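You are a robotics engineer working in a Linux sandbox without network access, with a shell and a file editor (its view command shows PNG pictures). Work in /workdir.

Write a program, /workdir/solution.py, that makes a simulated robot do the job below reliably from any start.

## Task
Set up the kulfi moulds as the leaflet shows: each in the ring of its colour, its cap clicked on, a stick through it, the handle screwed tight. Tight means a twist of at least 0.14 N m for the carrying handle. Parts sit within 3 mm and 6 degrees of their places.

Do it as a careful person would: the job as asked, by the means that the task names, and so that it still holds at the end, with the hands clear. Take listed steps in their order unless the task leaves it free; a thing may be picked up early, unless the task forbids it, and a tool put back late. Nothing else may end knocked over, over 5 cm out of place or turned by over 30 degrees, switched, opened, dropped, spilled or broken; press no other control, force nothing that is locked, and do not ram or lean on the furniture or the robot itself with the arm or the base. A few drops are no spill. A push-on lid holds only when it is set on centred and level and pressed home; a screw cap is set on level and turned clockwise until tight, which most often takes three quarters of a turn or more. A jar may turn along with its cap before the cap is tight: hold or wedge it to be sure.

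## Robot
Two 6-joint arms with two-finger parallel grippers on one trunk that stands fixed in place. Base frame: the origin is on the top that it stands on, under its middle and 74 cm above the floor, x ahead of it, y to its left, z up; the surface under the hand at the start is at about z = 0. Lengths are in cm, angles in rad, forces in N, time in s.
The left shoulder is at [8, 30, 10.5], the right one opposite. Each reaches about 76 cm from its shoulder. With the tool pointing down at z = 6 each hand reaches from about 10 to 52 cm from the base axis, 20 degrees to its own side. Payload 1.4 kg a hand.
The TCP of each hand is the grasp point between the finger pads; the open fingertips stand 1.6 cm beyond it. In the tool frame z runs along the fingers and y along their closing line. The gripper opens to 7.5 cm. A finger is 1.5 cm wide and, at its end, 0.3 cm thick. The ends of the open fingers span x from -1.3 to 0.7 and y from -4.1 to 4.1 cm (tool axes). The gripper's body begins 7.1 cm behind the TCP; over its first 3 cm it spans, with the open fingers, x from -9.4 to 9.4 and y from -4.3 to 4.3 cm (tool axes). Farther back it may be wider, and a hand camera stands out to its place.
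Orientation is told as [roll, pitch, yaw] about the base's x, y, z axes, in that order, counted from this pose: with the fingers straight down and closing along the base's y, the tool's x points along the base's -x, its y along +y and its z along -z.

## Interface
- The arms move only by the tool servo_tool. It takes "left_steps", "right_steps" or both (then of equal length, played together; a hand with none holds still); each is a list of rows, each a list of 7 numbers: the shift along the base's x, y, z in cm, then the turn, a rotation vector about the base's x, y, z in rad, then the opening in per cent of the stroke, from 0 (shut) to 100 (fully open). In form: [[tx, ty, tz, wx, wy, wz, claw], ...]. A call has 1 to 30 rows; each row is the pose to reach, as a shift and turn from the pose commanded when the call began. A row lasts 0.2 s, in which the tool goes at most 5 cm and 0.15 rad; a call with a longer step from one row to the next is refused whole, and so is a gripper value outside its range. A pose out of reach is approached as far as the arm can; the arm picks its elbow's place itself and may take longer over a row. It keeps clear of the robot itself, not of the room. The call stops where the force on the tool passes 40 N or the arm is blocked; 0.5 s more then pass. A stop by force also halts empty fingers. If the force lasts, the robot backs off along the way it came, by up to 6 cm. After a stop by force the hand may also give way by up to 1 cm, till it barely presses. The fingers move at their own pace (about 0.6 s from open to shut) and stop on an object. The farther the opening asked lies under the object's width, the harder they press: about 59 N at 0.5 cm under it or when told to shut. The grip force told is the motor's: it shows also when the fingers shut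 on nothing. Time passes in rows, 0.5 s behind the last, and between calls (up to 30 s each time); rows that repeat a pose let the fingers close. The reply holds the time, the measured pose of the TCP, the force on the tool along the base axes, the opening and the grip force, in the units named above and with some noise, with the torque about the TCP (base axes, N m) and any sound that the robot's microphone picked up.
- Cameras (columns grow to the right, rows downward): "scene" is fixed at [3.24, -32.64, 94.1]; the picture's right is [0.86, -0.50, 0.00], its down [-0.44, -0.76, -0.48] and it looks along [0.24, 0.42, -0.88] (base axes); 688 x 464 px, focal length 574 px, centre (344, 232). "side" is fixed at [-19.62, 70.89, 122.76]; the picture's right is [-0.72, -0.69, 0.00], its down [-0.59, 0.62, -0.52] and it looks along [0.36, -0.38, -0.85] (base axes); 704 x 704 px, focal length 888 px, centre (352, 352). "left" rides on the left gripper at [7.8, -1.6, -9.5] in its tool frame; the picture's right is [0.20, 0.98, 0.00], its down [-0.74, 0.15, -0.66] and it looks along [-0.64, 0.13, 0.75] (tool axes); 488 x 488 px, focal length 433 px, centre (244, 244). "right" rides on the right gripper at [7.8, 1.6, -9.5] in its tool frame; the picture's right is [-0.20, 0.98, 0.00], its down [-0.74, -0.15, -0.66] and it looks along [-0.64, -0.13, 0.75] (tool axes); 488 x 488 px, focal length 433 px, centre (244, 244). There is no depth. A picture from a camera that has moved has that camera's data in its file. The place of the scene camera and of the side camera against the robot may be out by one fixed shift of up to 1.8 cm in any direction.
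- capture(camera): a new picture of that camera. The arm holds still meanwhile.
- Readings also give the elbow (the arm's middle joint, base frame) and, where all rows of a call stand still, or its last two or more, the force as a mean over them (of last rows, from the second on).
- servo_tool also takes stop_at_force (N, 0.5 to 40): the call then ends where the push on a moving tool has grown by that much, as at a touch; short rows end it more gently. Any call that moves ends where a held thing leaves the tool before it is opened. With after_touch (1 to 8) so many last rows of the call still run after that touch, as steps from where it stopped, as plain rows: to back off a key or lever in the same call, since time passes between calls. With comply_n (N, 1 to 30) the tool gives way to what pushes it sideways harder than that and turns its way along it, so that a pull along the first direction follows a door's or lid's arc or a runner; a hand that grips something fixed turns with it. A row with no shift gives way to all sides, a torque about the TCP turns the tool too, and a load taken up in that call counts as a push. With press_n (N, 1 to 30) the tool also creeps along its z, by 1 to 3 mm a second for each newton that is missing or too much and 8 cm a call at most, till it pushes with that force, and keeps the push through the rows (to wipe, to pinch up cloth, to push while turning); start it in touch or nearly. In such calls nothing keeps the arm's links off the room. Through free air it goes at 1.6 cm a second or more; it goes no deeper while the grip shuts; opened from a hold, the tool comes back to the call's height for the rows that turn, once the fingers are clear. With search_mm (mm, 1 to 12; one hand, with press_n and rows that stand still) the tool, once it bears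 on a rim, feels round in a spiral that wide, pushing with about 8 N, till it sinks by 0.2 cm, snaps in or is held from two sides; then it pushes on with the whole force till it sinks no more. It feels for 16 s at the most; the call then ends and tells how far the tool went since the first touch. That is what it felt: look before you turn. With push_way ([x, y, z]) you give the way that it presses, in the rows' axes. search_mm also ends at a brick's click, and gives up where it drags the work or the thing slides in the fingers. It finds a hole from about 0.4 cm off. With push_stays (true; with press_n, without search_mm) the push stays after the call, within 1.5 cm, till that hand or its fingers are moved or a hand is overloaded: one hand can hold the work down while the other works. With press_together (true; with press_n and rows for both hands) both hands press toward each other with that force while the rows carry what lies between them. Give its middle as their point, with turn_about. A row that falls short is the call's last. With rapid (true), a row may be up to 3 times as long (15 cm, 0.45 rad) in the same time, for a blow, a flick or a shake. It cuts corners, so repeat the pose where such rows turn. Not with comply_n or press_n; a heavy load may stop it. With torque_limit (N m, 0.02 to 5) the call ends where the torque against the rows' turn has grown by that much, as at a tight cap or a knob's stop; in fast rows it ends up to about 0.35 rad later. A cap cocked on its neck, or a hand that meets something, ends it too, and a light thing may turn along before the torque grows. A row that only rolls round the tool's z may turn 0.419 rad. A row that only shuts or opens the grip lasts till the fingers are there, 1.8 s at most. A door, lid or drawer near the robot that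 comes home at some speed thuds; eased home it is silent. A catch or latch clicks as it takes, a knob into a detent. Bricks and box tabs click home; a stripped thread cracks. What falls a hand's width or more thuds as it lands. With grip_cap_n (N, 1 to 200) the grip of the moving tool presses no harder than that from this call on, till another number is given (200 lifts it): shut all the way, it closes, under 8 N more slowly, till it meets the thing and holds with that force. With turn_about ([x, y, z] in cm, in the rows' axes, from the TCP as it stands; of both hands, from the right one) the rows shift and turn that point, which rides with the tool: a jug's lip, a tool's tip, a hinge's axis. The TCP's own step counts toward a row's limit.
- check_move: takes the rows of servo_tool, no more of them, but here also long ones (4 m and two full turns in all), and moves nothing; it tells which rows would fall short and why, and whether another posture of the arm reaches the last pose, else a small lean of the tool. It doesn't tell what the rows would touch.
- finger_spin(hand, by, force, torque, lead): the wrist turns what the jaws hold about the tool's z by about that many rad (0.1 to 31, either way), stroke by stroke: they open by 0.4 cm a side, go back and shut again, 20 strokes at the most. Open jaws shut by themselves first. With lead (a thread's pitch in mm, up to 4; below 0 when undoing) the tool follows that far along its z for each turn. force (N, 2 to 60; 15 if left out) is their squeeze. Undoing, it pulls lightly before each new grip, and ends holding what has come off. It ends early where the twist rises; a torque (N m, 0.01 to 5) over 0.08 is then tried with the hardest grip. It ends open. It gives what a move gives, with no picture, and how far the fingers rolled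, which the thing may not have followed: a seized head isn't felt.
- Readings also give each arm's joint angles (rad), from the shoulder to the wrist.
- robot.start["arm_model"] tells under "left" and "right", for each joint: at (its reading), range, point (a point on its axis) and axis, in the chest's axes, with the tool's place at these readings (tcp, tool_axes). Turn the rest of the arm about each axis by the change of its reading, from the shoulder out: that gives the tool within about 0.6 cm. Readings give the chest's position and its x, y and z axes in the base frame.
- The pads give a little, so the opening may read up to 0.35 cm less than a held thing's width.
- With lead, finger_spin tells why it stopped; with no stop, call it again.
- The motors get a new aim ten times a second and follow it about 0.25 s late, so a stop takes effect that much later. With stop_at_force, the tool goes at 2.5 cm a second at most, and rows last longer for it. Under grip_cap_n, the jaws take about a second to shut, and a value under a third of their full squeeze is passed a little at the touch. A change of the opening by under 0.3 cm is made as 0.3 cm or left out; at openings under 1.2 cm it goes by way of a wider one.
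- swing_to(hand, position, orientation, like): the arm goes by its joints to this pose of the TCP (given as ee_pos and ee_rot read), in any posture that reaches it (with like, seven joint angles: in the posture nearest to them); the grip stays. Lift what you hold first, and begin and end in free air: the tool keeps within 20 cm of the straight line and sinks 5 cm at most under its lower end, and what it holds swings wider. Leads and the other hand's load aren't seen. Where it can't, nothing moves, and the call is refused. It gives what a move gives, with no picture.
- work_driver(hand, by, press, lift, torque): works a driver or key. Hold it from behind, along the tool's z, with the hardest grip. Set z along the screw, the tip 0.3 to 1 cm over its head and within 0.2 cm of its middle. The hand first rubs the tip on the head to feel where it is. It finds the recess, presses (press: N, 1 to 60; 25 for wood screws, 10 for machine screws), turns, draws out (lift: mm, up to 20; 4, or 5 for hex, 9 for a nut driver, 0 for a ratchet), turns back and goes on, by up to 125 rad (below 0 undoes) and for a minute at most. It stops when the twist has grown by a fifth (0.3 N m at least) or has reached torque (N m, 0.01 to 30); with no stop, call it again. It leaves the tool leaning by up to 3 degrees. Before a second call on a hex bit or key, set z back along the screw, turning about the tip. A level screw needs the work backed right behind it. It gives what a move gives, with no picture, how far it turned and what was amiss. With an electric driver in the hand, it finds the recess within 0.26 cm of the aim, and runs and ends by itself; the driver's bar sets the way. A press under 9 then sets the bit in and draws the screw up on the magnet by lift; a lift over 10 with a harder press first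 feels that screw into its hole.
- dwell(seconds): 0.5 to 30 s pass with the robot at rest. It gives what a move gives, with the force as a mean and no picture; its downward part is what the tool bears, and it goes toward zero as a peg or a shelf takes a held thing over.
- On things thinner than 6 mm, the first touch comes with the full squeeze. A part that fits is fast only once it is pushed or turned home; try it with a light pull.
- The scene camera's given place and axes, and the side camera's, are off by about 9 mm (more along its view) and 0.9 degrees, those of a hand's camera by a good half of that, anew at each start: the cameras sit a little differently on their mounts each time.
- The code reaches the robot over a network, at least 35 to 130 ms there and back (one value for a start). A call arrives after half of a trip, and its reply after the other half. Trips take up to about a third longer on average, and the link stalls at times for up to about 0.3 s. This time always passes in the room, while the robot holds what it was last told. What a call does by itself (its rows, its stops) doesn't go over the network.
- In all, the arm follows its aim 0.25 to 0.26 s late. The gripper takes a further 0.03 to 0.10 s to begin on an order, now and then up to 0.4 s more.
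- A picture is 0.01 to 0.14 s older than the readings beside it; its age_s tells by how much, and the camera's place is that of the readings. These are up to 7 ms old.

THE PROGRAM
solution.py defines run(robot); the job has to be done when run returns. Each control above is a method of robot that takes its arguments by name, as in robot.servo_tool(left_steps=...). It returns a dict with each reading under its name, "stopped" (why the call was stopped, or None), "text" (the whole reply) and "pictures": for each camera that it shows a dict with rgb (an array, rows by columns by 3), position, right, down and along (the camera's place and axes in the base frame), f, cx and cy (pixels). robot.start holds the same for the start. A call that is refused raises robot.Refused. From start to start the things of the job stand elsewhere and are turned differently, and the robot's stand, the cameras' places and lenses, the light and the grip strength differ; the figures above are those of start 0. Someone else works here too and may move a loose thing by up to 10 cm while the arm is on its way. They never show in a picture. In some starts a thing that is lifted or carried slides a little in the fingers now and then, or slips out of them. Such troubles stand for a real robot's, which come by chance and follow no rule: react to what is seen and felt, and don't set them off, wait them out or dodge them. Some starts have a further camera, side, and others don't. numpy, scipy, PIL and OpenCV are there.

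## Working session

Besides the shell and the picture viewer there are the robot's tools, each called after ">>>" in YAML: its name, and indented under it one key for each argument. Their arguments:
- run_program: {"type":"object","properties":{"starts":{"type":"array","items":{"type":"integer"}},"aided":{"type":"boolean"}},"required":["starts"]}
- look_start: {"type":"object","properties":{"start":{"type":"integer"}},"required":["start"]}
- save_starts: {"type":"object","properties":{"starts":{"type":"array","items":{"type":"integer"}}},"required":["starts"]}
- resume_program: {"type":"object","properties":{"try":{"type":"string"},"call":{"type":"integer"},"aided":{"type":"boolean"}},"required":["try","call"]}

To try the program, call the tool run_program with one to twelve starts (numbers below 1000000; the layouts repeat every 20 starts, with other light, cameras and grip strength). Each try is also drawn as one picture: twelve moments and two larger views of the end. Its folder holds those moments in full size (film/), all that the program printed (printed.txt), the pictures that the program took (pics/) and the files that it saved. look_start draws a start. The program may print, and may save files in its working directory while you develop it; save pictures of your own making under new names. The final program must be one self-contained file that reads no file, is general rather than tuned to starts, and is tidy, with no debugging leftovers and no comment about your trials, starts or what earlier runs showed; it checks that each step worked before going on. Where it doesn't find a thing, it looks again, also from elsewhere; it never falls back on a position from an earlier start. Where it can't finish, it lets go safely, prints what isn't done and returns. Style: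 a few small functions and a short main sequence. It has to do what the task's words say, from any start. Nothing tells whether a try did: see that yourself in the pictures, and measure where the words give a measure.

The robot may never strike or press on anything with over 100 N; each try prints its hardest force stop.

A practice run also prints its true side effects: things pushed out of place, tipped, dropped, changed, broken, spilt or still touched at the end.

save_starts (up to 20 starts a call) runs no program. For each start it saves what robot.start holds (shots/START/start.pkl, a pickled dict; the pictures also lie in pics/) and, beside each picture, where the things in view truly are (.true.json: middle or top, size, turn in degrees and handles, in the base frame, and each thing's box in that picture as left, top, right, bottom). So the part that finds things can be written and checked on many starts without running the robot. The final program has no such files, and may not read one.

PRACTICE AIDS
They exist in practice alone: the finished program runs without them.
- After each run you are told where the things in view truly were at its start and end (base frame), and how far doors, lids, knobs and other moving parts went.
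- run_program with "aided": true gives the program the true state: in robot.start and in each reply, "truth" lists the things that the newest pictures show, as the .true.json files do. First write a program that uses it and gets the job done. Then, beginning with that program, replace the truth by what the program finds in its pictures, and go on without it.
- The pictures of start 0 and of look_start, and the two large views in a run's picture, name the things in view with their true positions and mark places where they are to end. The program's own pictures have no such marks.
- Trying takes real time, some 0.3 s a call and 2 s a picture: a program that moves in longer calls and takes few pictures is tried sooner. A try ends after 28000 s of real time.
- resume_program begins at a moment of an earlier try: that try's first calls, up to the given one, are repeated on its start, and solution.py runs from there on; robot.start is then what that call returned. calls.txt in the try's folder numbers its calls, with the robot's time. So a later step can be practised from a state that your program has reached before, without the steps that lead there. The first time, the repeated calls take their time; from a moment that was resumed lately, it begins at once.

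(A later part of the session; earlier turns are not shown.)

```bash
cd /workdir; cat src/70_plan.py src/80_look.py
```

```text
# ---------------------------------------------------------------- planning grips

SPINS = headings(10)
HOVER = 2.5     # how high over its seat a part waits to be lined up


def squared(pose):
    """The pose of a round thing, spun so that its y axis is level if it leans."""
    x, y, z = pose[:3, 2]
    return pose if z > 0.995 else shift(pos(pose)) @ turn(2, np.arctan2(y, x)) @ turn(1, np.arccos(z))


def clamped(held):
    """A part's pose in the tool frame once the pads have centred and squared it."""
    point = pos(inv(held)) * UP
    return shift(pos(held @ shift(point)) * [1, 0, 1]) @ turn(1, np.arctan2(held[..., 0, 2], held[..., 2, 2])) @ shift(-point)


def rate(room, tools, offsets, opening, leeway):
    """What it costs to work at each tool pose and at its offsets: tight room, joints near their limits, jaws off level.

    Plans are made with no leeway, and carried out with some.
    """
    q = room.arm.inverse(shift(offsets) @ tools)
    slant, spare = abs(tools[..., 2, 1]), joint_room(q).min(0)
    able, costs = (spare > 0.06 - 0.1 * leeway) & (slant < 0.42 + 0.2 * leeway), np.full(spare.shape, np.inf)
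    if able.any():
        gaps, (_, _, elbow, _, yaw, roll) = room.gaps(q[:, able], opening).min(0), q[0, able].T
        tight = 0.4 * (2 - gaps).clip(0)**2 + 10 * (0.15 - gaps).clip(0)
        costs[able] = (np.where(gaps.min(-1) > 0.15 - leeway, tight.sum(-1), np.inf) + 5 * slant[able]
                       + 30 * (0.25 - spare[able]).clip(0)**2 + 0.6 * yaw**2 + 0.4 * roll**2 + 45 * (1.05 - elbow).clip(0)**2)
    return costs


def tilt(tools):
    return np.arccos(-tools[..., 2, 2].clip(-1, 1)) / DEG


def likeness(tools, tool):
    return 1 - np.tanh(3 * np.linalg.norm(rotvec(tools @ inv(tool)), axis=-1))


def rate_takes(room, part, grips, leeway):
    """Tool poses, by grip and spin, to take a part, and their costs."""
    tools = squared(part.pose) @ SPINS @ grips[:, None]
    way = part.approach(tools)
    costs = rate(room, tools, np.array([0 * way, way / 2, way, 0 * way + part.lift * UP]), part.opening, leeway)
    costs += sum(3 * likeness(tools, tool)**0.3 for tool in part.failed_tools)
    return tools, costs + (0.04 * abs(tilt(grips) - part.best_tilt) + 6 * abs(grips[:, 2, 1]))[:, None]


def rate_puts(room, part, grips, goal, depth, leeway):
    """Tool poses, by grip and spin, to put a part at goal from by depth higher up, and their costs."""
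    tools = squared(goal) @ SPINS @ grips[:, None]
    return tools, rate(room, tools, np.outer([0, 0.5, 1], (depth + HOVER) * UP)[:, None, None], part.widths[1] + 1.3, leeway)


class Move:
    """The cheapest way for one of some hands to take a part to a goal: its home, or a place on the table."""

    def __init__(self, job, hands, part, goal=None, leeway=0):
        self.part, self.goal, self.cost, grips = part, goal, np.inf, part.grips(goal)
        for hand in hands:
            room = job.room(hand)
            room.solids += job.scene.stacks() if part.shape is HANDLE and goal is None else []
            tools, takes = rate_takes(room, part, grips, leeway)
            takes += (0.7 * (tilt(grips) - part.most_tilt).clip(0)[:, None] if goal is None else 0) - (2 * likeness(tools, hand.pose) if leeway else 0)
            able = np.flatnonzero(takes.min(1) < np.inf)
            if len(able):
                _, puts = rate_puts(job.room(hand, part), part, inv(clamped(inv(grips[able]))), *self.ending(job.scene), leeway)
                costs = takes[able].min(1) + puts.min(1)
                if costs.min() < self.cost:
                    grip = able[costs.argmin()]
                    self.cost, self.hand, self.tool = costs.min(), hand, tools[grip, takes[grip].argmin()]

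    def ending(self, scene):
        """Where the part is let go, and how deep it goes in to get there."""
        part = self.part
        return (scene.home(part.ring, part.seat), part.entry - part.seat) if self.goal is None else (self.goal, 1.0)


def staging_places(job, part, count=10):
    """Free places on the table that suit both the hand nearest to a part and the one nearest to its home."""
    spots, room = job.scene.free_spots(part)
    costs = 0.5 * (9 - room).clip(0) + np.where(room < 4.5, np.inf, 0)
    for end in (part.middle, pos(job.scene.home(part.ring, 0))):
        base = min((pos(hand.base) for hand in job.hands), key=lambda p: np.linalg.norm(p - end))
        costs += (np.linalg.norm(pos(spots) - base, axis=1) - 33)**2 / 60 + np.linalg.norm(pos(spots) - end, axis=1) / 25
    while count and costs.min() < np.inf:
        spot, count = spots[costs.argmin()], count - 1
        costs[np.linalg.norm(pos(spots) - pos(spot), axis=1) < 5] = np.inf
        yield spot


def placed(part, pose):
    part = copy.copy(part)
    part.pose = pose
    return part


def next_move(job, parts):
    """The easiest move that takes one of the parts home, or else to where it can be taken home from."""
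    def homeward(part):
        return Move(job, job.hands, part)

    best = min(map(homeward, parts), key=lambda move: move.cost)
    if best.cost < 9:
        return best
    options = [(best.cost - 6, best)]
    for part in parts:
        spots = list(staging_places(job, part))
        moves = [Move(job, job.hands, part, spot) for spot in spots if not part.thin]
        options += [(move.cost / 2 + homeward(placed(part, move.goal)).cost, move) for move in moves if move.cost < np.inf]
        if part.lying and min(cost for cost, _ in options) > 15:
            for spot, lying in ((spot, lying) for spot in spots[:3] for lying in job.scene.lying_at(spot, part.shape)):
                move = Move(job, job.hands, part, lying)
                if move.cost < np.inf:
                    turned = placed(part, move.goal)
                    options.append((5 + move.cost / 2 + min(homeward(turned).cost, np.inf if part.thin else Move(job, job.hands, turned, spot).cost), move))
    cost, move = min(options, key=lambda option: option[0])
    if cost == np.inf:
        raise Failed(f"no way to take the {parts[0]} home")
    return move


# ---------------------------------------------------------------- looking round

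# Until the table has been looked at, the arms keep above all that may stand on it and in front of where the leaflet may lean.
UNSEEN = [Solid(shift([30, 0, 0]), (200, 200, 15)), Solid(shift([38, 0, 0]) @ turn(1, LEAFLET_LEAN) @ shift([30, 0, 0]), (30, 200, 200))]
RANDOM = np.random.default_rng(0)
CLOSE_UPS = np.array([turn(2, heading * DEG) @ turn(1, (90 + dip) * DEG) @ turn(2, (90 + spin) * DEG) @ shift([0, 0.2 * distance, -distance])
                      for heading, dip, spin, distance in grid(np.arange(0, 360, 12), [5, 15, 25, 35, 45], [-40, -20, 0, 20, 40], [22, 26, 31, 37])])


class Hand(Arm):
    """An arm with its camera, the postures that it looks from, and what it holds (held is that part's pose in the tool frame)."""

    def __init__(self, robot, side):
        super().__init__(robot, side)
        self.camera, self.part, self.held = HandCamera(self), None, None
        self.parking = np.array([1.4 if side == "left" else -1.4, -0.4, 1.3, 1.1, 0, 0])
        self.lookouts = RANDOM.uniform([-1.9, -1.1, 0.5, -0.3, -1.3, -1.9], [1.9, 1.2, 2.6, 1.45, 1.3, 1.9], (14000, 6))

    @property
    def load(self):
        return NO_BALLS if self.part is None else carried(self.held, self.part.balls)

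    def check_grip(self):
        low, high = self.part.widths
        if not low < self.width < high:
            raise Failed(f"the {self.side} hand hasn't got the {self.part}")

    def holding(self, frame, height):
        """The tool pose, turned no more than need be, that has the held part at a height on a frame's axis."""
        now = inv(frame) @ self.pose @ self.held
        return frame @ shift(height * UP) @ inv(standing(pos(now), now[:3, 2])) @ now @ inv(self.held)

    def over(self, seat, height):
        """The tool pose that has the held part by height over its entry, on the arc along which the shoulder lowers it in."""
        return self.arc(self.holding(seat, self.part.entry - 0.25), pos(self.held), height + 0.25)

    def sight(self, points):
        """How well each point is seen from each lookout, from 0 to 1, and the way from it to the camera."""
        cameras, points = np.float32(self.forward(self.lookouts) @ self.camera.mount), np.float32(points)
        local = apply(inv(cameras), points)
        across, down = np.moveaxis(local[..., :2] / np.maximum(local[..., 2:], 1), -1, 0)
        open_view = (abs(across) < 0.5) & (down > -0.5) & ((down < -0.14) | ((abs(across) < 0.23) & (down < 0.45)))
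        return open_view * ((72 - np.linalg.norm(local, axis=-1)) / 27).clip(0, 1), pos(cameras)[:, None] - points

    def sight_from_above(self, points):
        sight, ways = self.sight(points)
        return sight * ((unit(ways)[..., 2] - 0.4) / 0.4).clip(0, 1), ways[:, 0]


class Watcher:
    """The two hands and the fixed cameras, and the scene as they have seen it."""

    def __init__(self, robot):
        self.robot, self.scene = robot, Scene()
        self.hands = [Hand(robot, "left"), Hand(robot, "right")]
        self.corrections = {name: np.eye(4) for name in ("scene", "side") if name in robot.start["pictures"]}
        for hand in self.hands:
            hand.lookouts = np.vstack([q[self.room(hand).gaps(q, FULL_OPENING).min(-1) > 3.5] for q in np.split(hand.lookouts, 10)])

    def other(self, hand):
        return self.hands[hand is self.hands[0]]

    def room(self, hand, *but, now=False):
        """What a hand has to keep clear of, now or once the other is parked."""
        known, other = UNSEEN + POLE if self.scene.spots is None else self.scene.solids(*but), self.other(hand)
        return Room(hand, known + arm_solids(other, other.q if now else other.parking))

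    def move(self, hand, q, within=0.01):
        """Takes a hand through free air to joint angles q."""
        if abs(hand.q - q).max() > within:
            hand.swing(self.room(hand, hand.part, now=True).route(q, hand.load, hand.lookouts))

    def park(self, hand):
        self.move(hand, hand.parking, 0.15)

    def travel(self, hand, q):
        self.park(self.other(hand))
        self.move(hand, q)

    def look(self, hand, picture=None):
        picture = picture or self.robot.capture(camera=hand.side)["pictures"][hand.side]
        view = hand.camera.view(picture, hand.width)
        other = self.other(hand)
        robot = POLE + arm_solids(hand, view.q)[:3] + arm_solids(other, other.q)[:-1]
        return view.without([solid.corners for solid in robot]).without([apply(other.pose, finger) for finger in hand_solids(other.width)], 8)

    def look_from(self, hand, q):
        self.travel(hand, q)
        return self.without_loads(self.look(hand))

    def without_loads(self, view):
        return view.without([solid.corners for hand in self.hands if hand.part for solid in hand.part.shape.solids(hand.pose @ hand.held)])

    def vantage(self, hand, tool, point):
        """The joint angles nearest to a tool pose at which the camera has a point well in sight, and not behind a held cap."""
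        steps = grid([0, 2, 4, 6, 9, 12], [0, 2, 4, 6], [0, 10, 20, 30, 40])
        ahead = unit((tool @ hand.camera.mount)[:3, 2] * [1, 1, 0])
        tools = shift(steps[:, 1:2] * UP - steps[:, :1] * ahead) @ tool @ turn(1, steps[:, 2] * DEG)
        q, (across, down, along) = hand.inverse(tools), apply(inv(tools @ hand.camera.mount), point[None])[:, 0].T
        gaps = self.room(hand, hand.part).gaps(q, hand.width, hand.load).min(-1)
        costs = steps @ [1, 1, 0.25] + 200 * (-0.42 - down / along).clip(0) + 200 * (abs(across) / along - 0.35).clip(0)
        costs += 80 * (down / along + 0.26).clip(0) * isinstance(hand.part, Cap)
        return q[np.where((joint_room(q) > 0.05) & (gaps >= min(gaps[0], 1.5)), costs, 1e3 + costs[0] + steps.sum(1)).argmin()]

    def watch(self, hand, point, *across):
        """Brings the other hand to where its camera has a clear, near view of a point by this one's fingers, square to some directions."""
        other, cameras = self.other(hand), shift(point) @ CLOSE_UPS
        q, ways = other.inverse(cameras @ inv(other.camera.mount)), pos(cameras) - point
        costs = 4 * ((unit(ways) @ np.transpose(across))**2).sum(1) + np.linalg.norm(ways, axis=1) / 15 + 0.15 * abs(q - other.q).sum(1) + 0.3 * (q[:, 4:]**2).sum(1)
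        best = np.argsort(np.where(joint_room(q) > 0.08, costs, np.inf))[:600]
        best = best[(joint_room(q[best]) > 0.08) & (self.room(other, now=True).gaps(q[best], FULL_OPENING).min(-1) > 3)]
        if not len(best):
            raise Failed(f"the {other.side} hand can't get a view of the {hand.part}")
        rays = point + unit(ways[best])[:, None] * np.arange(3, 16, 0.5)[:, None]
        hidden = 1 - np.min([solid.gap(rays).min(1) for solid in self.scene.things(hand.part)], 0).clip(0, 1.2)
        self.move(other, q[best[(costs[best] + 3 * hidden).argmin()]])

    def fixed_views(self):
        """Views from the fixed cameras, with the hands out of the way."""
        self.travel(self.hands[0], self.hands[0].parking)
        robot, views = POLE + [solid for hand in self.hands for solid in arm_solids(hand, hand.q)], {}
        for name, correction in self.corrections.items():
            picture = self.robot.capture(camera=name)["pictures"][name]
            views[name] = View(picture, correction @ camera_pose(picture)).without([solid.corners for solid in robot])
            views[name].grey = table_grey(views[name])
        return views

    def scan(self, points, need, most):
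        """Yields views of some points, up to so many a hand, each time from the lookout that shows most of what is still needed."""
        sights = {hand: hand.sight_from_above(points) for hand in self.hands}
        suited = np.argmax([np.sort(sight, 0)[-8:].sum(0) + 0.01 * sight.sum(0) for sight, _ in sights.values()], 0)
        for hand in sorted(self.hands, key=lambda hand: abs(hand.q - hand.parking).max() < 0.15):
            sight, eyes = sights[hand]
            own, fresh = need * (suited == self.hands.index(hand)), RANDOM.uniform(0.7, 1, len(eyes))
            enough = 0.015 * (need**2).sum()
            for _ in range(most):
                gains = (np.minimum(sight, own) * own).sum(1) * fresh
                if gains.max() <= enough:
                    break
                best = (gains / (6 + abs(hand.lookouts - hand.q).sum(1))).argmax()
                view = self.look_from(hand, hand.lookouts[best])
                own = (own - sight[best] * sample(view.free, view.pixels(points)).clip(0.3)).clip(0)
                fresh *= (np.linalg.norm(eyes - eyes[best], axis=1) / 12).clip(0, 1)
                yield view

    def spot_stand(self, view, low=(0, -50), high=(60, 50)):
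        """The stand's fit in a view, or None."""
        guess, score = Overhead([view], low, high).stand(self.scene.tops)
        fit = self.scene.fit_stand(view, guess) if score > 1.3 else None
        return fit if fit and fit.support > 0.65 - 0.035 * sum(mould.done for mould in self.scene.moulds) and fit.seen > 120 else None

    def locate_stand(self):
        """Finds the stand roughly, with a fixed camera or else with the hands'."""
        points = grid(np.arange(20, 48, 4.0), np.arange(-36, 37, 4.0), [5])
        for views in (self.fixed_views().values(), self.scan(points, np.full(len(points), 2.0), 8)):
            for fit in filter(None, map(self.spot_stand, views)):
                return self.scene.move_stand(fit.pose)
        raise Failed("the stand is nowhere to be seen")

    def sight_stand(self, hand):
        """Looks at the stand in postures that differ as much as they can."""
        sight, variety, sightings = hand.sight_from_above(apply(self.scene.stand, 1.3 * RING_PLACES + 5 * UP))[0].mean(1), 2.5, []
        for _ in range(10):
            q = hand.lookouts[(sight**1.5 * variety * RANDOM.uniform(0.8, 1, len(sight))).argmax()]
            variety = np.minimum(variety, np.linalg.norm((hand.lookouts - q) * [1, 1, 1, 1.5, 1.5, 1], axis=1))
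            view = self.look_from(hand, q)
            sightings.append((view, self.spot_stand(view, pos(self.scene.stand) - 22, pos(self.scene.stand) + 22)))
            if sum(fit is not None for _, fit in sightings) == 6:
                break
        return [(view, fit) for view, fit in sightings if fit]

    def calibrate(self, hand, anchored):
        """Calibrates a hand on the stand, which keeps its known place if anchored and not moved. Returns the views taken."""
        for _ in range(3):
            sightings = self.sight_stand(hand)
            if len(sightings) >= 4:
                stand, misfits = hand.camera.calibrate(sightings, level(sightings[-1][1].pose), 6)
                if anchored and np.linalg.norm(difference(stand, self.scene.stand) * [1, 1, 1, 0, 0, 30]) < 1.5:
                    stand, misfits = hand.camera.calibrate(sightings, self.scene.stand, 0.05)
                if np.sort(misfits)[-2] < 10 and misfits[-1] < 25:
                    self.scene.move_stand(stand)
                    return [self.look(hand, view.picture) for view, _ in sightings]
            self.locate_stand()
        raise Failed(f"the {hand.side} hand's camera can't be calibrated")

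    def get_ready(self):
        """Raises the hands, calibrates all cameras on the stand and maps the table."""
        for hand in self.hands:
            frame = shift(pos(hand.pose)) @ turn(2, hand.q[0])
            hand.line(frame @ shift([-1, 0, 11]) @ turn(1, -27 * DEG) @ inv(frame) @ hand.pose, 2.5)
        self.locate_stand()
        first, second = sorted(self.hands, key=lambda hand: np.linalg.norm(pos(hand.base) - pos(self.scene.stand)))
        views = self.calibrate(first, False) + self.calibrate(second, True)
        views += self.scan(*self.unseen(views), 8)
        for name, view in self.fixed_views().items():
            fit = self.spot_stand(view)
            if fit:
                self.corrections[name] = self.scene.stand @ inv(fit.pose)
                view.pose = self.corrections[name] @ view.pose
                views.append(view)
        self.scene.map_fixtures(self.overhead(views))
        self.find(self.scene.moulds + self.scene.caps + [self.scene.handle], views)

    def overhead(self, views):
        y = pos(self.scene.stand)[1]
        return Overhead(views, (-4, y - 58), (68, y + 58))

    def unseen(self, views):
        """Points of the table where parts may lie, and how many more good looks each needs."""
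        overhead = self.overhead(views)
        points = overhead.places[::6, ::6] + 3 * UP
        looks = overhead.map("table", 3)[::6, ::6, 1] if views else 0 * points[..., 0]
        robot = POLE + [solid for hand in self.hands for solid in arm_solids(hand, hand.q)[:2]]
        open_ground = np.min([solid.gap(points - 2.8 * UP) for solid in robot + self.scene.things(*self.scene.parts)], 0) > 1
        wanted = open_ground & (abs(points[..., 0] - 28) < 27) & (abs(points[..., 1] - pos(self.scene.stand)[1] - 3) < 46)
        return points[wanted], (1.5 - looks[wanted]).clip(0)

    def find_holder(self):
        middle = pos(self.scene.holder[0].pose) * [1, 1, 0] if self.scene.holder else pos(self.scene.stand) - [0, 26, 0]
        points = middle + grid([-6, 0, 6], [-9, 0, 9], [8])
        self.scene.map_holder(self.overhead(list(self.scan(points, np.full(len(points), 3.0), 5))))

    def find(self, parts, views):
        """Finds parts in some views, and takes more views for those that are missing or doubtful."""
        for least in (0.58, 0.52, 0.46, 0.42):
            overhead, doubts = self.overhead(views), []
            for part in sorted(parts, key=lambda part: part.shade == "white"):
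                fit = self.scene.search(part, overhead, 6 if part.shade == "white" else 3) if views else None
                part.pose = fit.pose if fit and fit.merit > least else None
                doubts += [apply(fit.pose, part.shape.core)[1]] if fit and 0.25 < fit.merit <= least else []
            parts = [part for part in parts if part.pose is None]
            if not parts:
                return
            points, need = self.unseen(views)
            if len(doubts) < len(parts):
                views = views + list(self.scan(points, need + 0.3, 5))
            if doubts:
                views = views + list(self.scan(np.array(doubts), np.full(len(doubts), 1.8), 4))
```

```bash
cd /workdir; head -c 29000 src/85_job.py
```

```text
# ---------------------------------------------------------------- handling parts

PITCH = 0.125 / (2 * np.pi)     # how far the handle's thread advances for each rad


class Job(Watcher):
    missed = ()

    def guesses(self, view, part):
        """Where a part is taken to be, then where else a view has it, then how else it may rest there."""
        yield part.pose
        fit = self.scene.search(part, Overhead([view], part.middle - 16, part.middle + 16))
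        yield from [fit.pose] if fit and fit.merit > 0.35 else []
        yield from self.scene.resting(part.shape, part.pose)

    def spot(self, hand, part, slack):
        """Notes exactly where a part is, looking round it if it has been moved."""
        view = self.look(hand)
        for guess in self.guesses(view, part):
            clear = next(self.scene.unhidden([view], apply(guess, part.shown.core)[1], *self.scene.stack(part)))
            loose = 0.015 if guess[2, 2] > 0.999 else 0.06
            fit = look_closely(part.shown, part.shade, guess, [clear], np.array([slack, slack, 0.6 * slack, loose, loose, 0.1]))
            if fit.support > (0.48 if guess is part.pose else 0.56) and fit.filled > 0.3 and fit.seen > 20:
                part.pose = fit.pose
                return
        part.pose = None
        raise Failed(f"the {part} isn't where it was")

    def take(self, move, lift):
        hand, part = move.hand, move.part
        hand.opening = part.opening
        for _ in range(4):
            self.travel(hand, hand.inverse(shift(part.approach(move.tool)) @ move.tool))
            self.spot(hand, part, 0.7)
            move = Move(self, [hand], part, move.goal, 0.5)
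            if move.cost == np.inf:
                raise Failed(f"the {part} can't be taken as planned")
            if np.linalg.norm(difference(shift(part.approach(move.tool)) @ move.tool, hand.pose) * [1, 1, 1, 6, 6, 6]) < 2:
                break
        grip = inv(part.pose) @ move.tool
        hand.line(shift(0.55 * part.approach(move.tool)) @ move.tool, 1.0)
        self.spot(hand, part, 0.3)
        tool = part.pose @ grip
        if np.linalg.norm(pos(tool) - pos(move.tool)) > 1.5:
            raise Failed(f"the {part} has moved")
        hand.line(tool, 0.6)
        hand.settle(tool, within=0.15, height=0.2)
        hand.grip(0, part.force)
        hand.part, hand.held = part, clamped(inv(hand.pose) @ part.pose)
        hand.check_grip()
        hand.line(shift(lift * UP) @ hand.pose, 1.0)

    def hover(self, hand, goal, depth):
        """The tool pose at which the held part best waits over its goal."""
        tools, costs = rate_puts(self.room(hand, hand.part), hand.part, inv(hand.held)[None], goal, depth, 1)
        if costs.min() == np.inf:
            raise Failed(f"the {hand.part} can't be put there as it is held")
        costs += np.tanh(4 * np.linalg.norm(tools[..., :3, 1] - hand.pose[:3, 1], axis=-1))
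        return shift((depth + HOVER) * UP) @ tools[0, costs.argmin()]

    def sight_load(self, hand, *views):
        """Notes how the part sits in the hand, by some views of it. Tells whether they show it."""
        part, views = hand.part, [copy.copy(view) for view in views]
        for view in views:
            view.pose = inv(hand.pose) @ view.pose
        slack = np.array([0.8, 0.12, 0.5, 0.012, 0.12, 0.012])
        if part.thin:
            slack = slack * ([0.3, 1, 0.3, 1, 0.3, 1] if len(views) == 1 else [1.4, 6 if part.shape is HANDLE else 1, 1.5, 1, 1, 1])
        fit = look_closely(part.shape, part.shade, hand.held, views, slack)
        if fit.support < 0.5 and len(views) > part.thin:
            slipped = [turn(1, angle * DEG) @ hand.held for angle in (-24, -12, 0, 12, 24)]
            fit = max((look_closely(part.shape, part.shade, held, views, slack * [1.5, 1, 2, 1, 1, 1]) for held in slipped), key=lambda fit: fit.support)
        if fit.support > 0.45:
            hand.held = fit.pose
        return fit.support > 0.45

    def sight_seat(self, view, part, slack, note=True):
        """The part's seat as a view has it, going by the whole stand and then by the part under it; None if the view doesn't show it."""
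        scene, view, under = self.scene, self.without_loads(view), self.scene.under(part)
        stand = scene.fit_stand(view, scene.stand, np.array([slack, slack, 0.6 * slack, 0.015, 0.015, slack / 12]))
        error, seat, support = stand.pose @ inv(scene.stand), scene.seat(part), stand.support
        if under:
            view.pose = inv(error) @ view.pose
            clear = next(scene.unhidden([view], apply(under.pose, under.top.core)[1], part, *scene.stack(under)))
            fit = look_closely(under.top, under.shade, under.pose, [clear], np.array([0.4, 0.4, 0.01, 0.01, 0.01, 0.01]))
            if fit.support > 0.55 and fit.seen > 40:
                seat, support = fit.pose @ shift(-under.rest * UP), support + fit.support - 0.55
        if support < 0.45 or stand.seen < 40:
            return None
        if note:
            if under:
                under.pose = seat @ shift(under.rest * UP)
            scene.move_stand(stand.pose)
        return error @ seat

    def find_seat(self, hand):
        """Carries the held part to where its seat is in sight, and finds the stand anew if it has been moved."""
        part, scene = hand.part, self.scene
        for _ in range(3):
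            hover = self.hover(hand, scene.home(part.ring, part.seat), part.entry - part.seat)
            self.travel(hand, self.vantage(hand, hover, pos(scene.home(part.ring, part.entry))))
            hand.check_grip()
            view = self.look(hand)
            self.sight_load(hand, view)
            seat = self.sight_seat(view, part, 0.7)
            if seat is not None:
                return seat
            self.stand_views()
        raise Failed(f"the place for the {part} can't be made out")

    def side_view(self, hand, seat):
        """The other hand's view of the held part, set right by the seat in it."""
        part, view = hand.part, self.look(self.other(hand))
        there = self.sight_seat(view, part, 0.7, False)
        if there is None:
            raise Failed(f"the place for the {part} is out of sight")
        view.pose = shift(pos((seat - there) @ shift(part.entry * UP))) @ view.pose
        return next(self.scene.unhidden([view], pos(hand.pose @ hand.held) + UP, *self.scene.stack(part)))

    def measure(self, hand, seat, slack):
        """Looks at the held part and its seat together. Returns the seat's frame."""
        hand.check_grip()
        part = hand.part
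        if part is self.scene.handle:
            first = self.side_view(hand, seat)
            self.watch(hand, pos(seat) + part.entry * UP, unit(pos(first.pose - seat) * [1, 1, 0]))
            self.sight_load(hand, first, self.side_view(hand, seat))
            return seat
        view = self.look(hand)
        if not part.thin:
            self.sight_load(hand, view)
        here = self.sight_seat(view, part, slack)
        seat = seat if here is None else here
        if part.thin:
            self.sight_load(hand, view, self.side_view(hand, seat))
        return seat

    def line_up(self, hand, seat):
        """Holds the part just over its seat. Returns the seat's frame as seen from there."""
        part = hand.part
        for n in range(5):
            tool = hand.over(seat, part.gap + 0.4 * part.thin * (n == 0))
            if np.linalg.norm(rotvec(tool @ inv(hand.pose))) > 12 * DEG:
                raise Failed(f"the {part} has turned in the fingers")
            hand.settle(tool, pos(hand.held), within=0.05)
            seat = self.measure(hand, seat, 0.25 if n else 0.45)
            height = pos(inv(seat) @ hand.pose @ hand.held)[2] - part.entry
            miss = difference(hand.pose @ hand.held, hand.over(seat, height) @ hand.held)
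            ev("miss", miss[:2], round(height, 2), miss[3:5] / DEG)
            if np.hypot(*miss[:2]) < part.play and np.linalg.norm(miss[3:]) < 2.5 * DEG:
                break
        return seat

    def enter(self, hand, seat, depth):
        """Lines the held part up and lowers it by depth into its seat, anew if it meets the rim. Returns the seat's frame."""
        part = hand.part
        for _ in range(4):
            seat, foot = self.line_up(hand, seat), pos(hand.held)
            hand.dip(hand.over(seat, 0.45), foot)
            hand.trim(hand.over(seat, pos(inv(seat) @ hand.pose @ hand.held)[2] - part.entry), foot, 0.05)
            ev("ready", pos(inv(seat) @ hand.pose @ hand.held), hand.force)
            for _ in range(2):
                hand.dip(hand.over(seat, -0.6), foot)
            ev("dipped", pos(inv(seat) @ hand.pose @ hand.held), hand.force)
            if depth > 0.6:
                hand.line(hand.holding(seat, part.entry - depth), 0.25)
            ev("enter", pos(inv(seat) @ hand.pose @ hand.held), hand.force)
            if pos(inv(seat) @ hand.pose @ hand.held)[2] < part.entry - max(depth / 2, depth - 0.55):
                return seat
            hand.dip(hand.over(seat, part.gap), foot)
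        raise Failed(f"the {part} doesn't go in")

    def let_go(self, hand):
        part = hand.part
        way = placed(part, hand.pose @ hand.held).approach(hand.pose)
        hand.relax()
        hand.grip(min(hand.width + 1.4, FULL_OPENING))
        hand.part = None
        with suppress(Failed):
            hand.line(shift(way) @ hand.pose, 1.0)

    def set_down(self, hand, goal, depth=1.0):
        """Puts the held part on the table."""
        part = hand.part
        self.travel(hand, hand.inverse(self.hover(hand, goal, depth)))
        hand.check_grip()
        self.sight_load(hand, self.look(hand))
        hand.settle(shift(depth * UP) @ hand.holding(goal, 0), pos(hand.held), within=0.15)
        hand.line(shift(-0.15 * UP) @ hand.holding(goal, 0), 0.25)
        part.pose = self.scene.resting(part.shape, goal)[0]
        self.let_go(hand)

    def seat_mould(self, hand, seat):
        seat = self.enter(hand, seat, 1.2)
        hand.line(hand.holding(seat, 2.0), 0.6)
        hand.settle(hand.holding(seat, 1.6), pos(hand.held))
        hand.line(hand.holding(seat, Mould.seat), 0.25)

    def seat_cap(self, hand, seat):
        """Presses the cap ever harder until it clicks, and takes a fresh grip if it doesn't."""
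        hand.snapped = False
        seat = self.enter(hand, seat, 0.6)
        tool = hand.holding(seat, Cap.seat + 0.1)
        for _ in range(3):
            with suppress(Failed):
                for _ in range(7):
                    if not hand.snapped:
                        hand.press(5, pos(hand.held))
                        ev("press", pos(inv(seat) @ hand.pose @ hand.held), hand.force)
            if hand.snapped:
                return
            hand.relax()
            hand.grip(hand.width + 1.2)
            hand.settle(tool, within=0.15)
            hand.grip(0, Cap.force)
            hand.check_grip()
        raise Failed(f"the {hand.part} doesn't click")

    def seat_stick(self, hand, seat):
        seat = self.enter(hand, seat, 1.9)
        hand.line(hand.holding(seat, Stick.seat), 0.5)
        ev("stick", pos(inv(seat) @ hand.pose @ hand.held), hand.force)
        if pos(inv(seat) @ hand.pose @ hand.held)[2] > Stick.seat + 1:
            raise Failed("the stick is stuck")

    def seat_handle(self, hand, seat):
        handle = hand.part
        self.enter(hand, seat, 0.6)
        for _ in range(2):
            hand.press(3, pos(hand.held))
        ev("handle", pos(inv(seat) @ hand.pose @ hand.held), hand.force)
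        if pos(inv(seat) @ hand.pose @ hand.held)[2] > handle.seat + 0.3:
            raise Failed("the handle doesn't go onto its stud")

    def stroke(self, hand):
        """The tool poses of the widest clockwise turn that the hand can give the handle as it holds it."""
        axis = pos(hand.pose @ hand.held @ shift(KNOB.core[1]))
        tools = shift(axis) @ headings(5, 65)[::-1] @ shift(-axis) @ hand.pose
        q, here = hand.inverse(tools), len(tools) // 2
        able = (joint_room(q) > 0.1) & (self.room(hand, hand.part).gaps(q, 4.5).min(-1) > 0.6)
        return tools[here - np.cumprod(able[here - 1::-1]).sum():here + 1 + np.cumprod(able[here + 1:]).sum()]

    def screw(self, hand):
        """Turns the handle stroke by stroke, until a fresh grip meets the tightening torque at once."""
        self.park(self.other(hand))
        tools, turned, snug = self.stroke(hand), 0, False
        while turned < 7 * 360 * DEG and len(tools) > 4:
            path, before = hand.inverse(shift(-min(PITCH * turned, 0.5) * UP) @ tools), hand.pose
            stopped = hand.follow(path[abs(path - hand.q).sum(1).argmin():], torque_limit=0.2)
            angle = -difference(hand.pose, before)[5]
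            ev("turn", round((turned + angle) / DEG), stopped, hand.reply[hand.side + "_wrist_torque"])
            if snug and stopped and angle < 20 * DEG:
                return self.wrench(hand)
            turned, snug = turned + max(angle, 20 * DEG), stopped
            hand.relax()
            hand.grip(4.4)
            hand.follow(path[abs(path - hand.q).sum(1).argmin()::-1])
            hand.settle(hand.forward(path[0]), within=0.15)
            hand.grip(0, Handle.force)
            hand.check_grip()
        raise Failed("the handle doesn't get tight")

    def wrench(self, hand):
        """Gives the snug handle a last, slow and firm twist."""
        axis = pos(hand.pose @ hand.held @ shift(KNOB.core[1]))
        r = hand.follow(hand.inverse(shift(axis) @ turn(2, -np.arange(1, 9) * 2 * DEG) @ shift(-axis) @ hand.pose), torque_limit=0.35)
        ev("wrench", r, hand.reply[hand.side + "_wrist_torque"])

    def lift_clear(self, hand):
        """Draws the held part up out of its seat."""
        hand.check_grip()
        hand.line(shift(max(hand.part.entry + HOVER - pos(hand.pose @ hand.held)[2], 0) * UP) @ hand.pose, 0.6)

    def bring_home(self, hand):
        """Puts the held part into its seat, in up to three goes."""
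        part = hand.part
        for last in (False, False, True):
            try:
                seat = self.find_seat(hand)
                self.travel(hand, hand.inverse(self.hover(hand, shift(pos(seat) + part.seat * UP), part.entry - part.seat)))
                if part.thin:
                    self.watch(hand, pos(seat) + (part.entry + 0.5) * UP, np.cross(UP, hand.pose[:3, 1]), 0.7 * UP)
                return {Mould: self.seat_mould, Cap: self.seat_cap, Stick: self.seat_stick, Handle: self.seat_handle}[type(part)](hand, seat)
            except Failed:
                if last:
                    raise
                self.lift_clear(hand)

    def carry_out(self, move):
        hand, part = move.hand, move.part
        self.take(move, part.lift)
        if move.goal is not None:
            return self.set_down(hand, move.goal)
        self.bring_home(hand)
        self.scene.note_home(part)
        if part is self.scene.handle:
            self.screw(hand)
        self.let_go(hand)

    def put_aside(self, hand):
        """Puts the held part back where it was or on a free place; tilted, if it can't be put down square as it is held."""
        part, scene = hand.part, self.scene
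        self.lift_clear(hand)
        goals = [] if isinstance(part, Stick) and not part.lying else [(-2, part.pose)]
        tilted = hand_pose(0, 10 * DEG) @ hand.held
        balls = np.vstack([carried(tilted, part.balls), carried(tilted @ inv(hand.held), hand_balls(hand.side, hand.width))])
        tilted = shift([*-pos(tilted)[:2], 0.2 - (balls[:, 2] - balls[:, 3]).min()]) @ tilted
        for spot in staging_places(self, part, 5):
            goals += [(0, goal) for goal in (scene.lying_at(spot, part.shape) if part.thin else [spot])] + [(20, goal) for goal in spot @ headings(60) @ tilted]
        costs = [cost + rate_puts(self.room(hand, part), part, inv(hand.held)[None], goal, 1, 0.5)[1].min() for cost, goal in goals]
        self.set_down(hand, goals[np.argmin(costs)][1])

    def recover(self):
        """Puts down what a hand still holds, or lets go of it if it is home or there is no other way."""
        for hand in self.hands:
            part = hand.part
            if part is not None and not part.done:
                with suppress(Failed):
                    self.put_aside(hand)
            if hand.part is not None:
                part.done, part.pose = False, None
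                with suppress(Failed):
                    self.let_go(hand)

    def stand_views(self):
        """Finds the stand exactly. Returns views of it from above, each set right by the stand in it."""
        scene = self.scene
        for _ in range(3):
            views = []
            for view in self.scan(apply(scene.stand, RING_PLACES + 9 * UP), np.full(len(RING_PLACES), 2.2), 4):
                fit = self.spot_stand(view, pos(scene.stand) - 22, pos(scene.stand) + 22)
                if fit and fit.seen > 300:
                    scene.move_stand(fit.pose)
                    view.pose = inv(fit.pose) @ view.pose
                    views.append(view)
            for view in views:
                view.pose = scene.stand @ view.pose
            if len(views) > 1:
                return views
            self.locate_stand()
        raise Failed("the stand can't be looked over")

    def inspect(self, parts):
        """Looks whether parts are home. Those that turn up elsewhere count as not done; returns those that lean."""
        scene, views, leaning, missing = self.scene, self.stand_views(), [], []
        for part in parts:
            home, top = scene.home(part.ring, part.rest), shift(part.shape.length * UP)
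            clear = list(scene.unhidden(views, apply(home, part.top.core)[1], *scene.stack(part)))
            fit = look_closely(part.top, part.shade, home, clear, np.array([0.8, 0.8, 0.3, 0.03, 0.03, 0.01]))
            ev("inspect", part, round(fit.support, 2), round(fit.filled, 2), pos(fit.pose @ top - home @ top))
            if fit.support < 0.45 or fit.filled < 0.3:
                missing.append(part)
            elif not part.thin:
                part.pose = shift((part.rest - pos(fit.pose)[2]) * UP) @ fit.pose
                leaning += [part] * (np.linalg.norm(pos(fit.pose @ top - home @ top)[:2]) > 0.3).item()
        for part in missing:
            part.done, part.pose = False, None
        self.find(missing, [])
        for part in missing:
            if part.pose is None:
                scene.note_home(part)
        return leaning

    def straighten(self, part):
        """Lifts a leaning mould a little, by itself or by its cap, and sets it down upright."""
        move = Move(self, self.hands, part)
        if move.cost < np.inf:
            hand, scene = move.hand, self.scene
            self.take(move, 0.4)
            fit = scene.fit_stand(self.look(hand), scene.stand, np.array([0.5, 0.5, 0.3, 0.015, 0.015, 0.04]))
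            seat = (fit.pose @ inv(scene.stand) if fit.support > 0.5 else np.eye(4)) @ scene.home(part.ring, 0)
            hand.settle(hand.holding(seat, part.rest + 0.4), pos(hand.held), within=0.05)
            hand.line(hand.holding(seat, part.rest - 0.05), 0.2)
            self.let_go(hand)
            scene.note_home(part)

    def next_move(self, parts):
        """Plans for the parts that are not home yet. Those that are lost are looked for, and left till last if they don't turn up."""
        if any(isinstance(part, Stick) and part.pose is None and part not in self.missed for part in parts):
            self.find_holder()
        lost = [part for part in parts if part.pose is None]
        self.find(lost if len(lost) == len(parts) else [part for part in lost if part not in self.missed], [])
        self.missed, found = ([part for part in parts if (part.pose is None) is missing] for missing in (True, False))
        if not found:
            raise Failed(f"the {parts[0]} is nowhere to be seen")
        if isinstance(parts[0], Stick):
            self.share_rings(found)
        return next_move(self, found)

    def attempt(self, move):
        """Carries out a move; if it fails, that grip is less liked from then on."""
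        try:
            self.carry_out(move)
        except Failed:
            move.part.failed_tools += (move.tool,)
            raise
        move.part.failed_tools = ()

    def install(self, parts):
        """Takes parts home one by one and looks them over, going on after a mishap."""
        scene, rounds, mishaps = self.scene, 0, 0
        for _ in range(4 * len(parts) + 8):
            try:
                checkpoint(self)
                left = [part for part in parts if not part.done]
                if left:
                    self.attempt(self.next_move(left))
                    continue
                leaning, rounds = self.inspect(parts + [cap for cap in scene.caps if cap.done and cap not in parts]), rounds + 1
                if all(part.done for part in parts) and (not leaning or rounds > 2):
                    return
                for part in leaning:
                    self.straighten(part)
            except Failed as mishap:
                print("Mishap:", mishap)
                self.recover()
                mishaps += 1
                if mishaps > 7:
                    break
        if not all(part.done for part in parts):
            raise Failed(f"not every {type(parts[0]).__name__.lower()} could be put in its place")

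    def lay_out_handle(self):
        """Moves the handle, if it lies where the full stand would be in the way of taking it."""
        try:
            checkpoint(self)
            move = self.next_move([self.scene.handle])
            if move.goal is not None:
                self.attempt(move)
        except Failed:
            self.recover()

    def finish(self):
        """Lets go, gets the hands clear and tells what isn't done."""
        self.recover()
        for hand in self.hands * 2:
            with suppress(Failed):
                self.park(hand)
        left = [str(part) for part in self.scene.parts if not part.done]
        print("Not done: " + ", ".join(left) if left else "The kulfi set is put together.")

    def share_rings(self, sticks):
        """Gives the sticks the free ring that lies farthest from the arm beside them."""
        free = set(range(len(COLOURS))) - {stick.ring for stick in self.scene.sticks if stick.done}
        for stick in sticks:
            base = min((pos(hand.base) for hand in self.hands), key=lambda base: np.linalg.norm(base - stick.middle))
            stick.ring = max(free, key=lambda ring: np.linalg.norm(pos(self.scene.home(ring, 0)) - base))
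```

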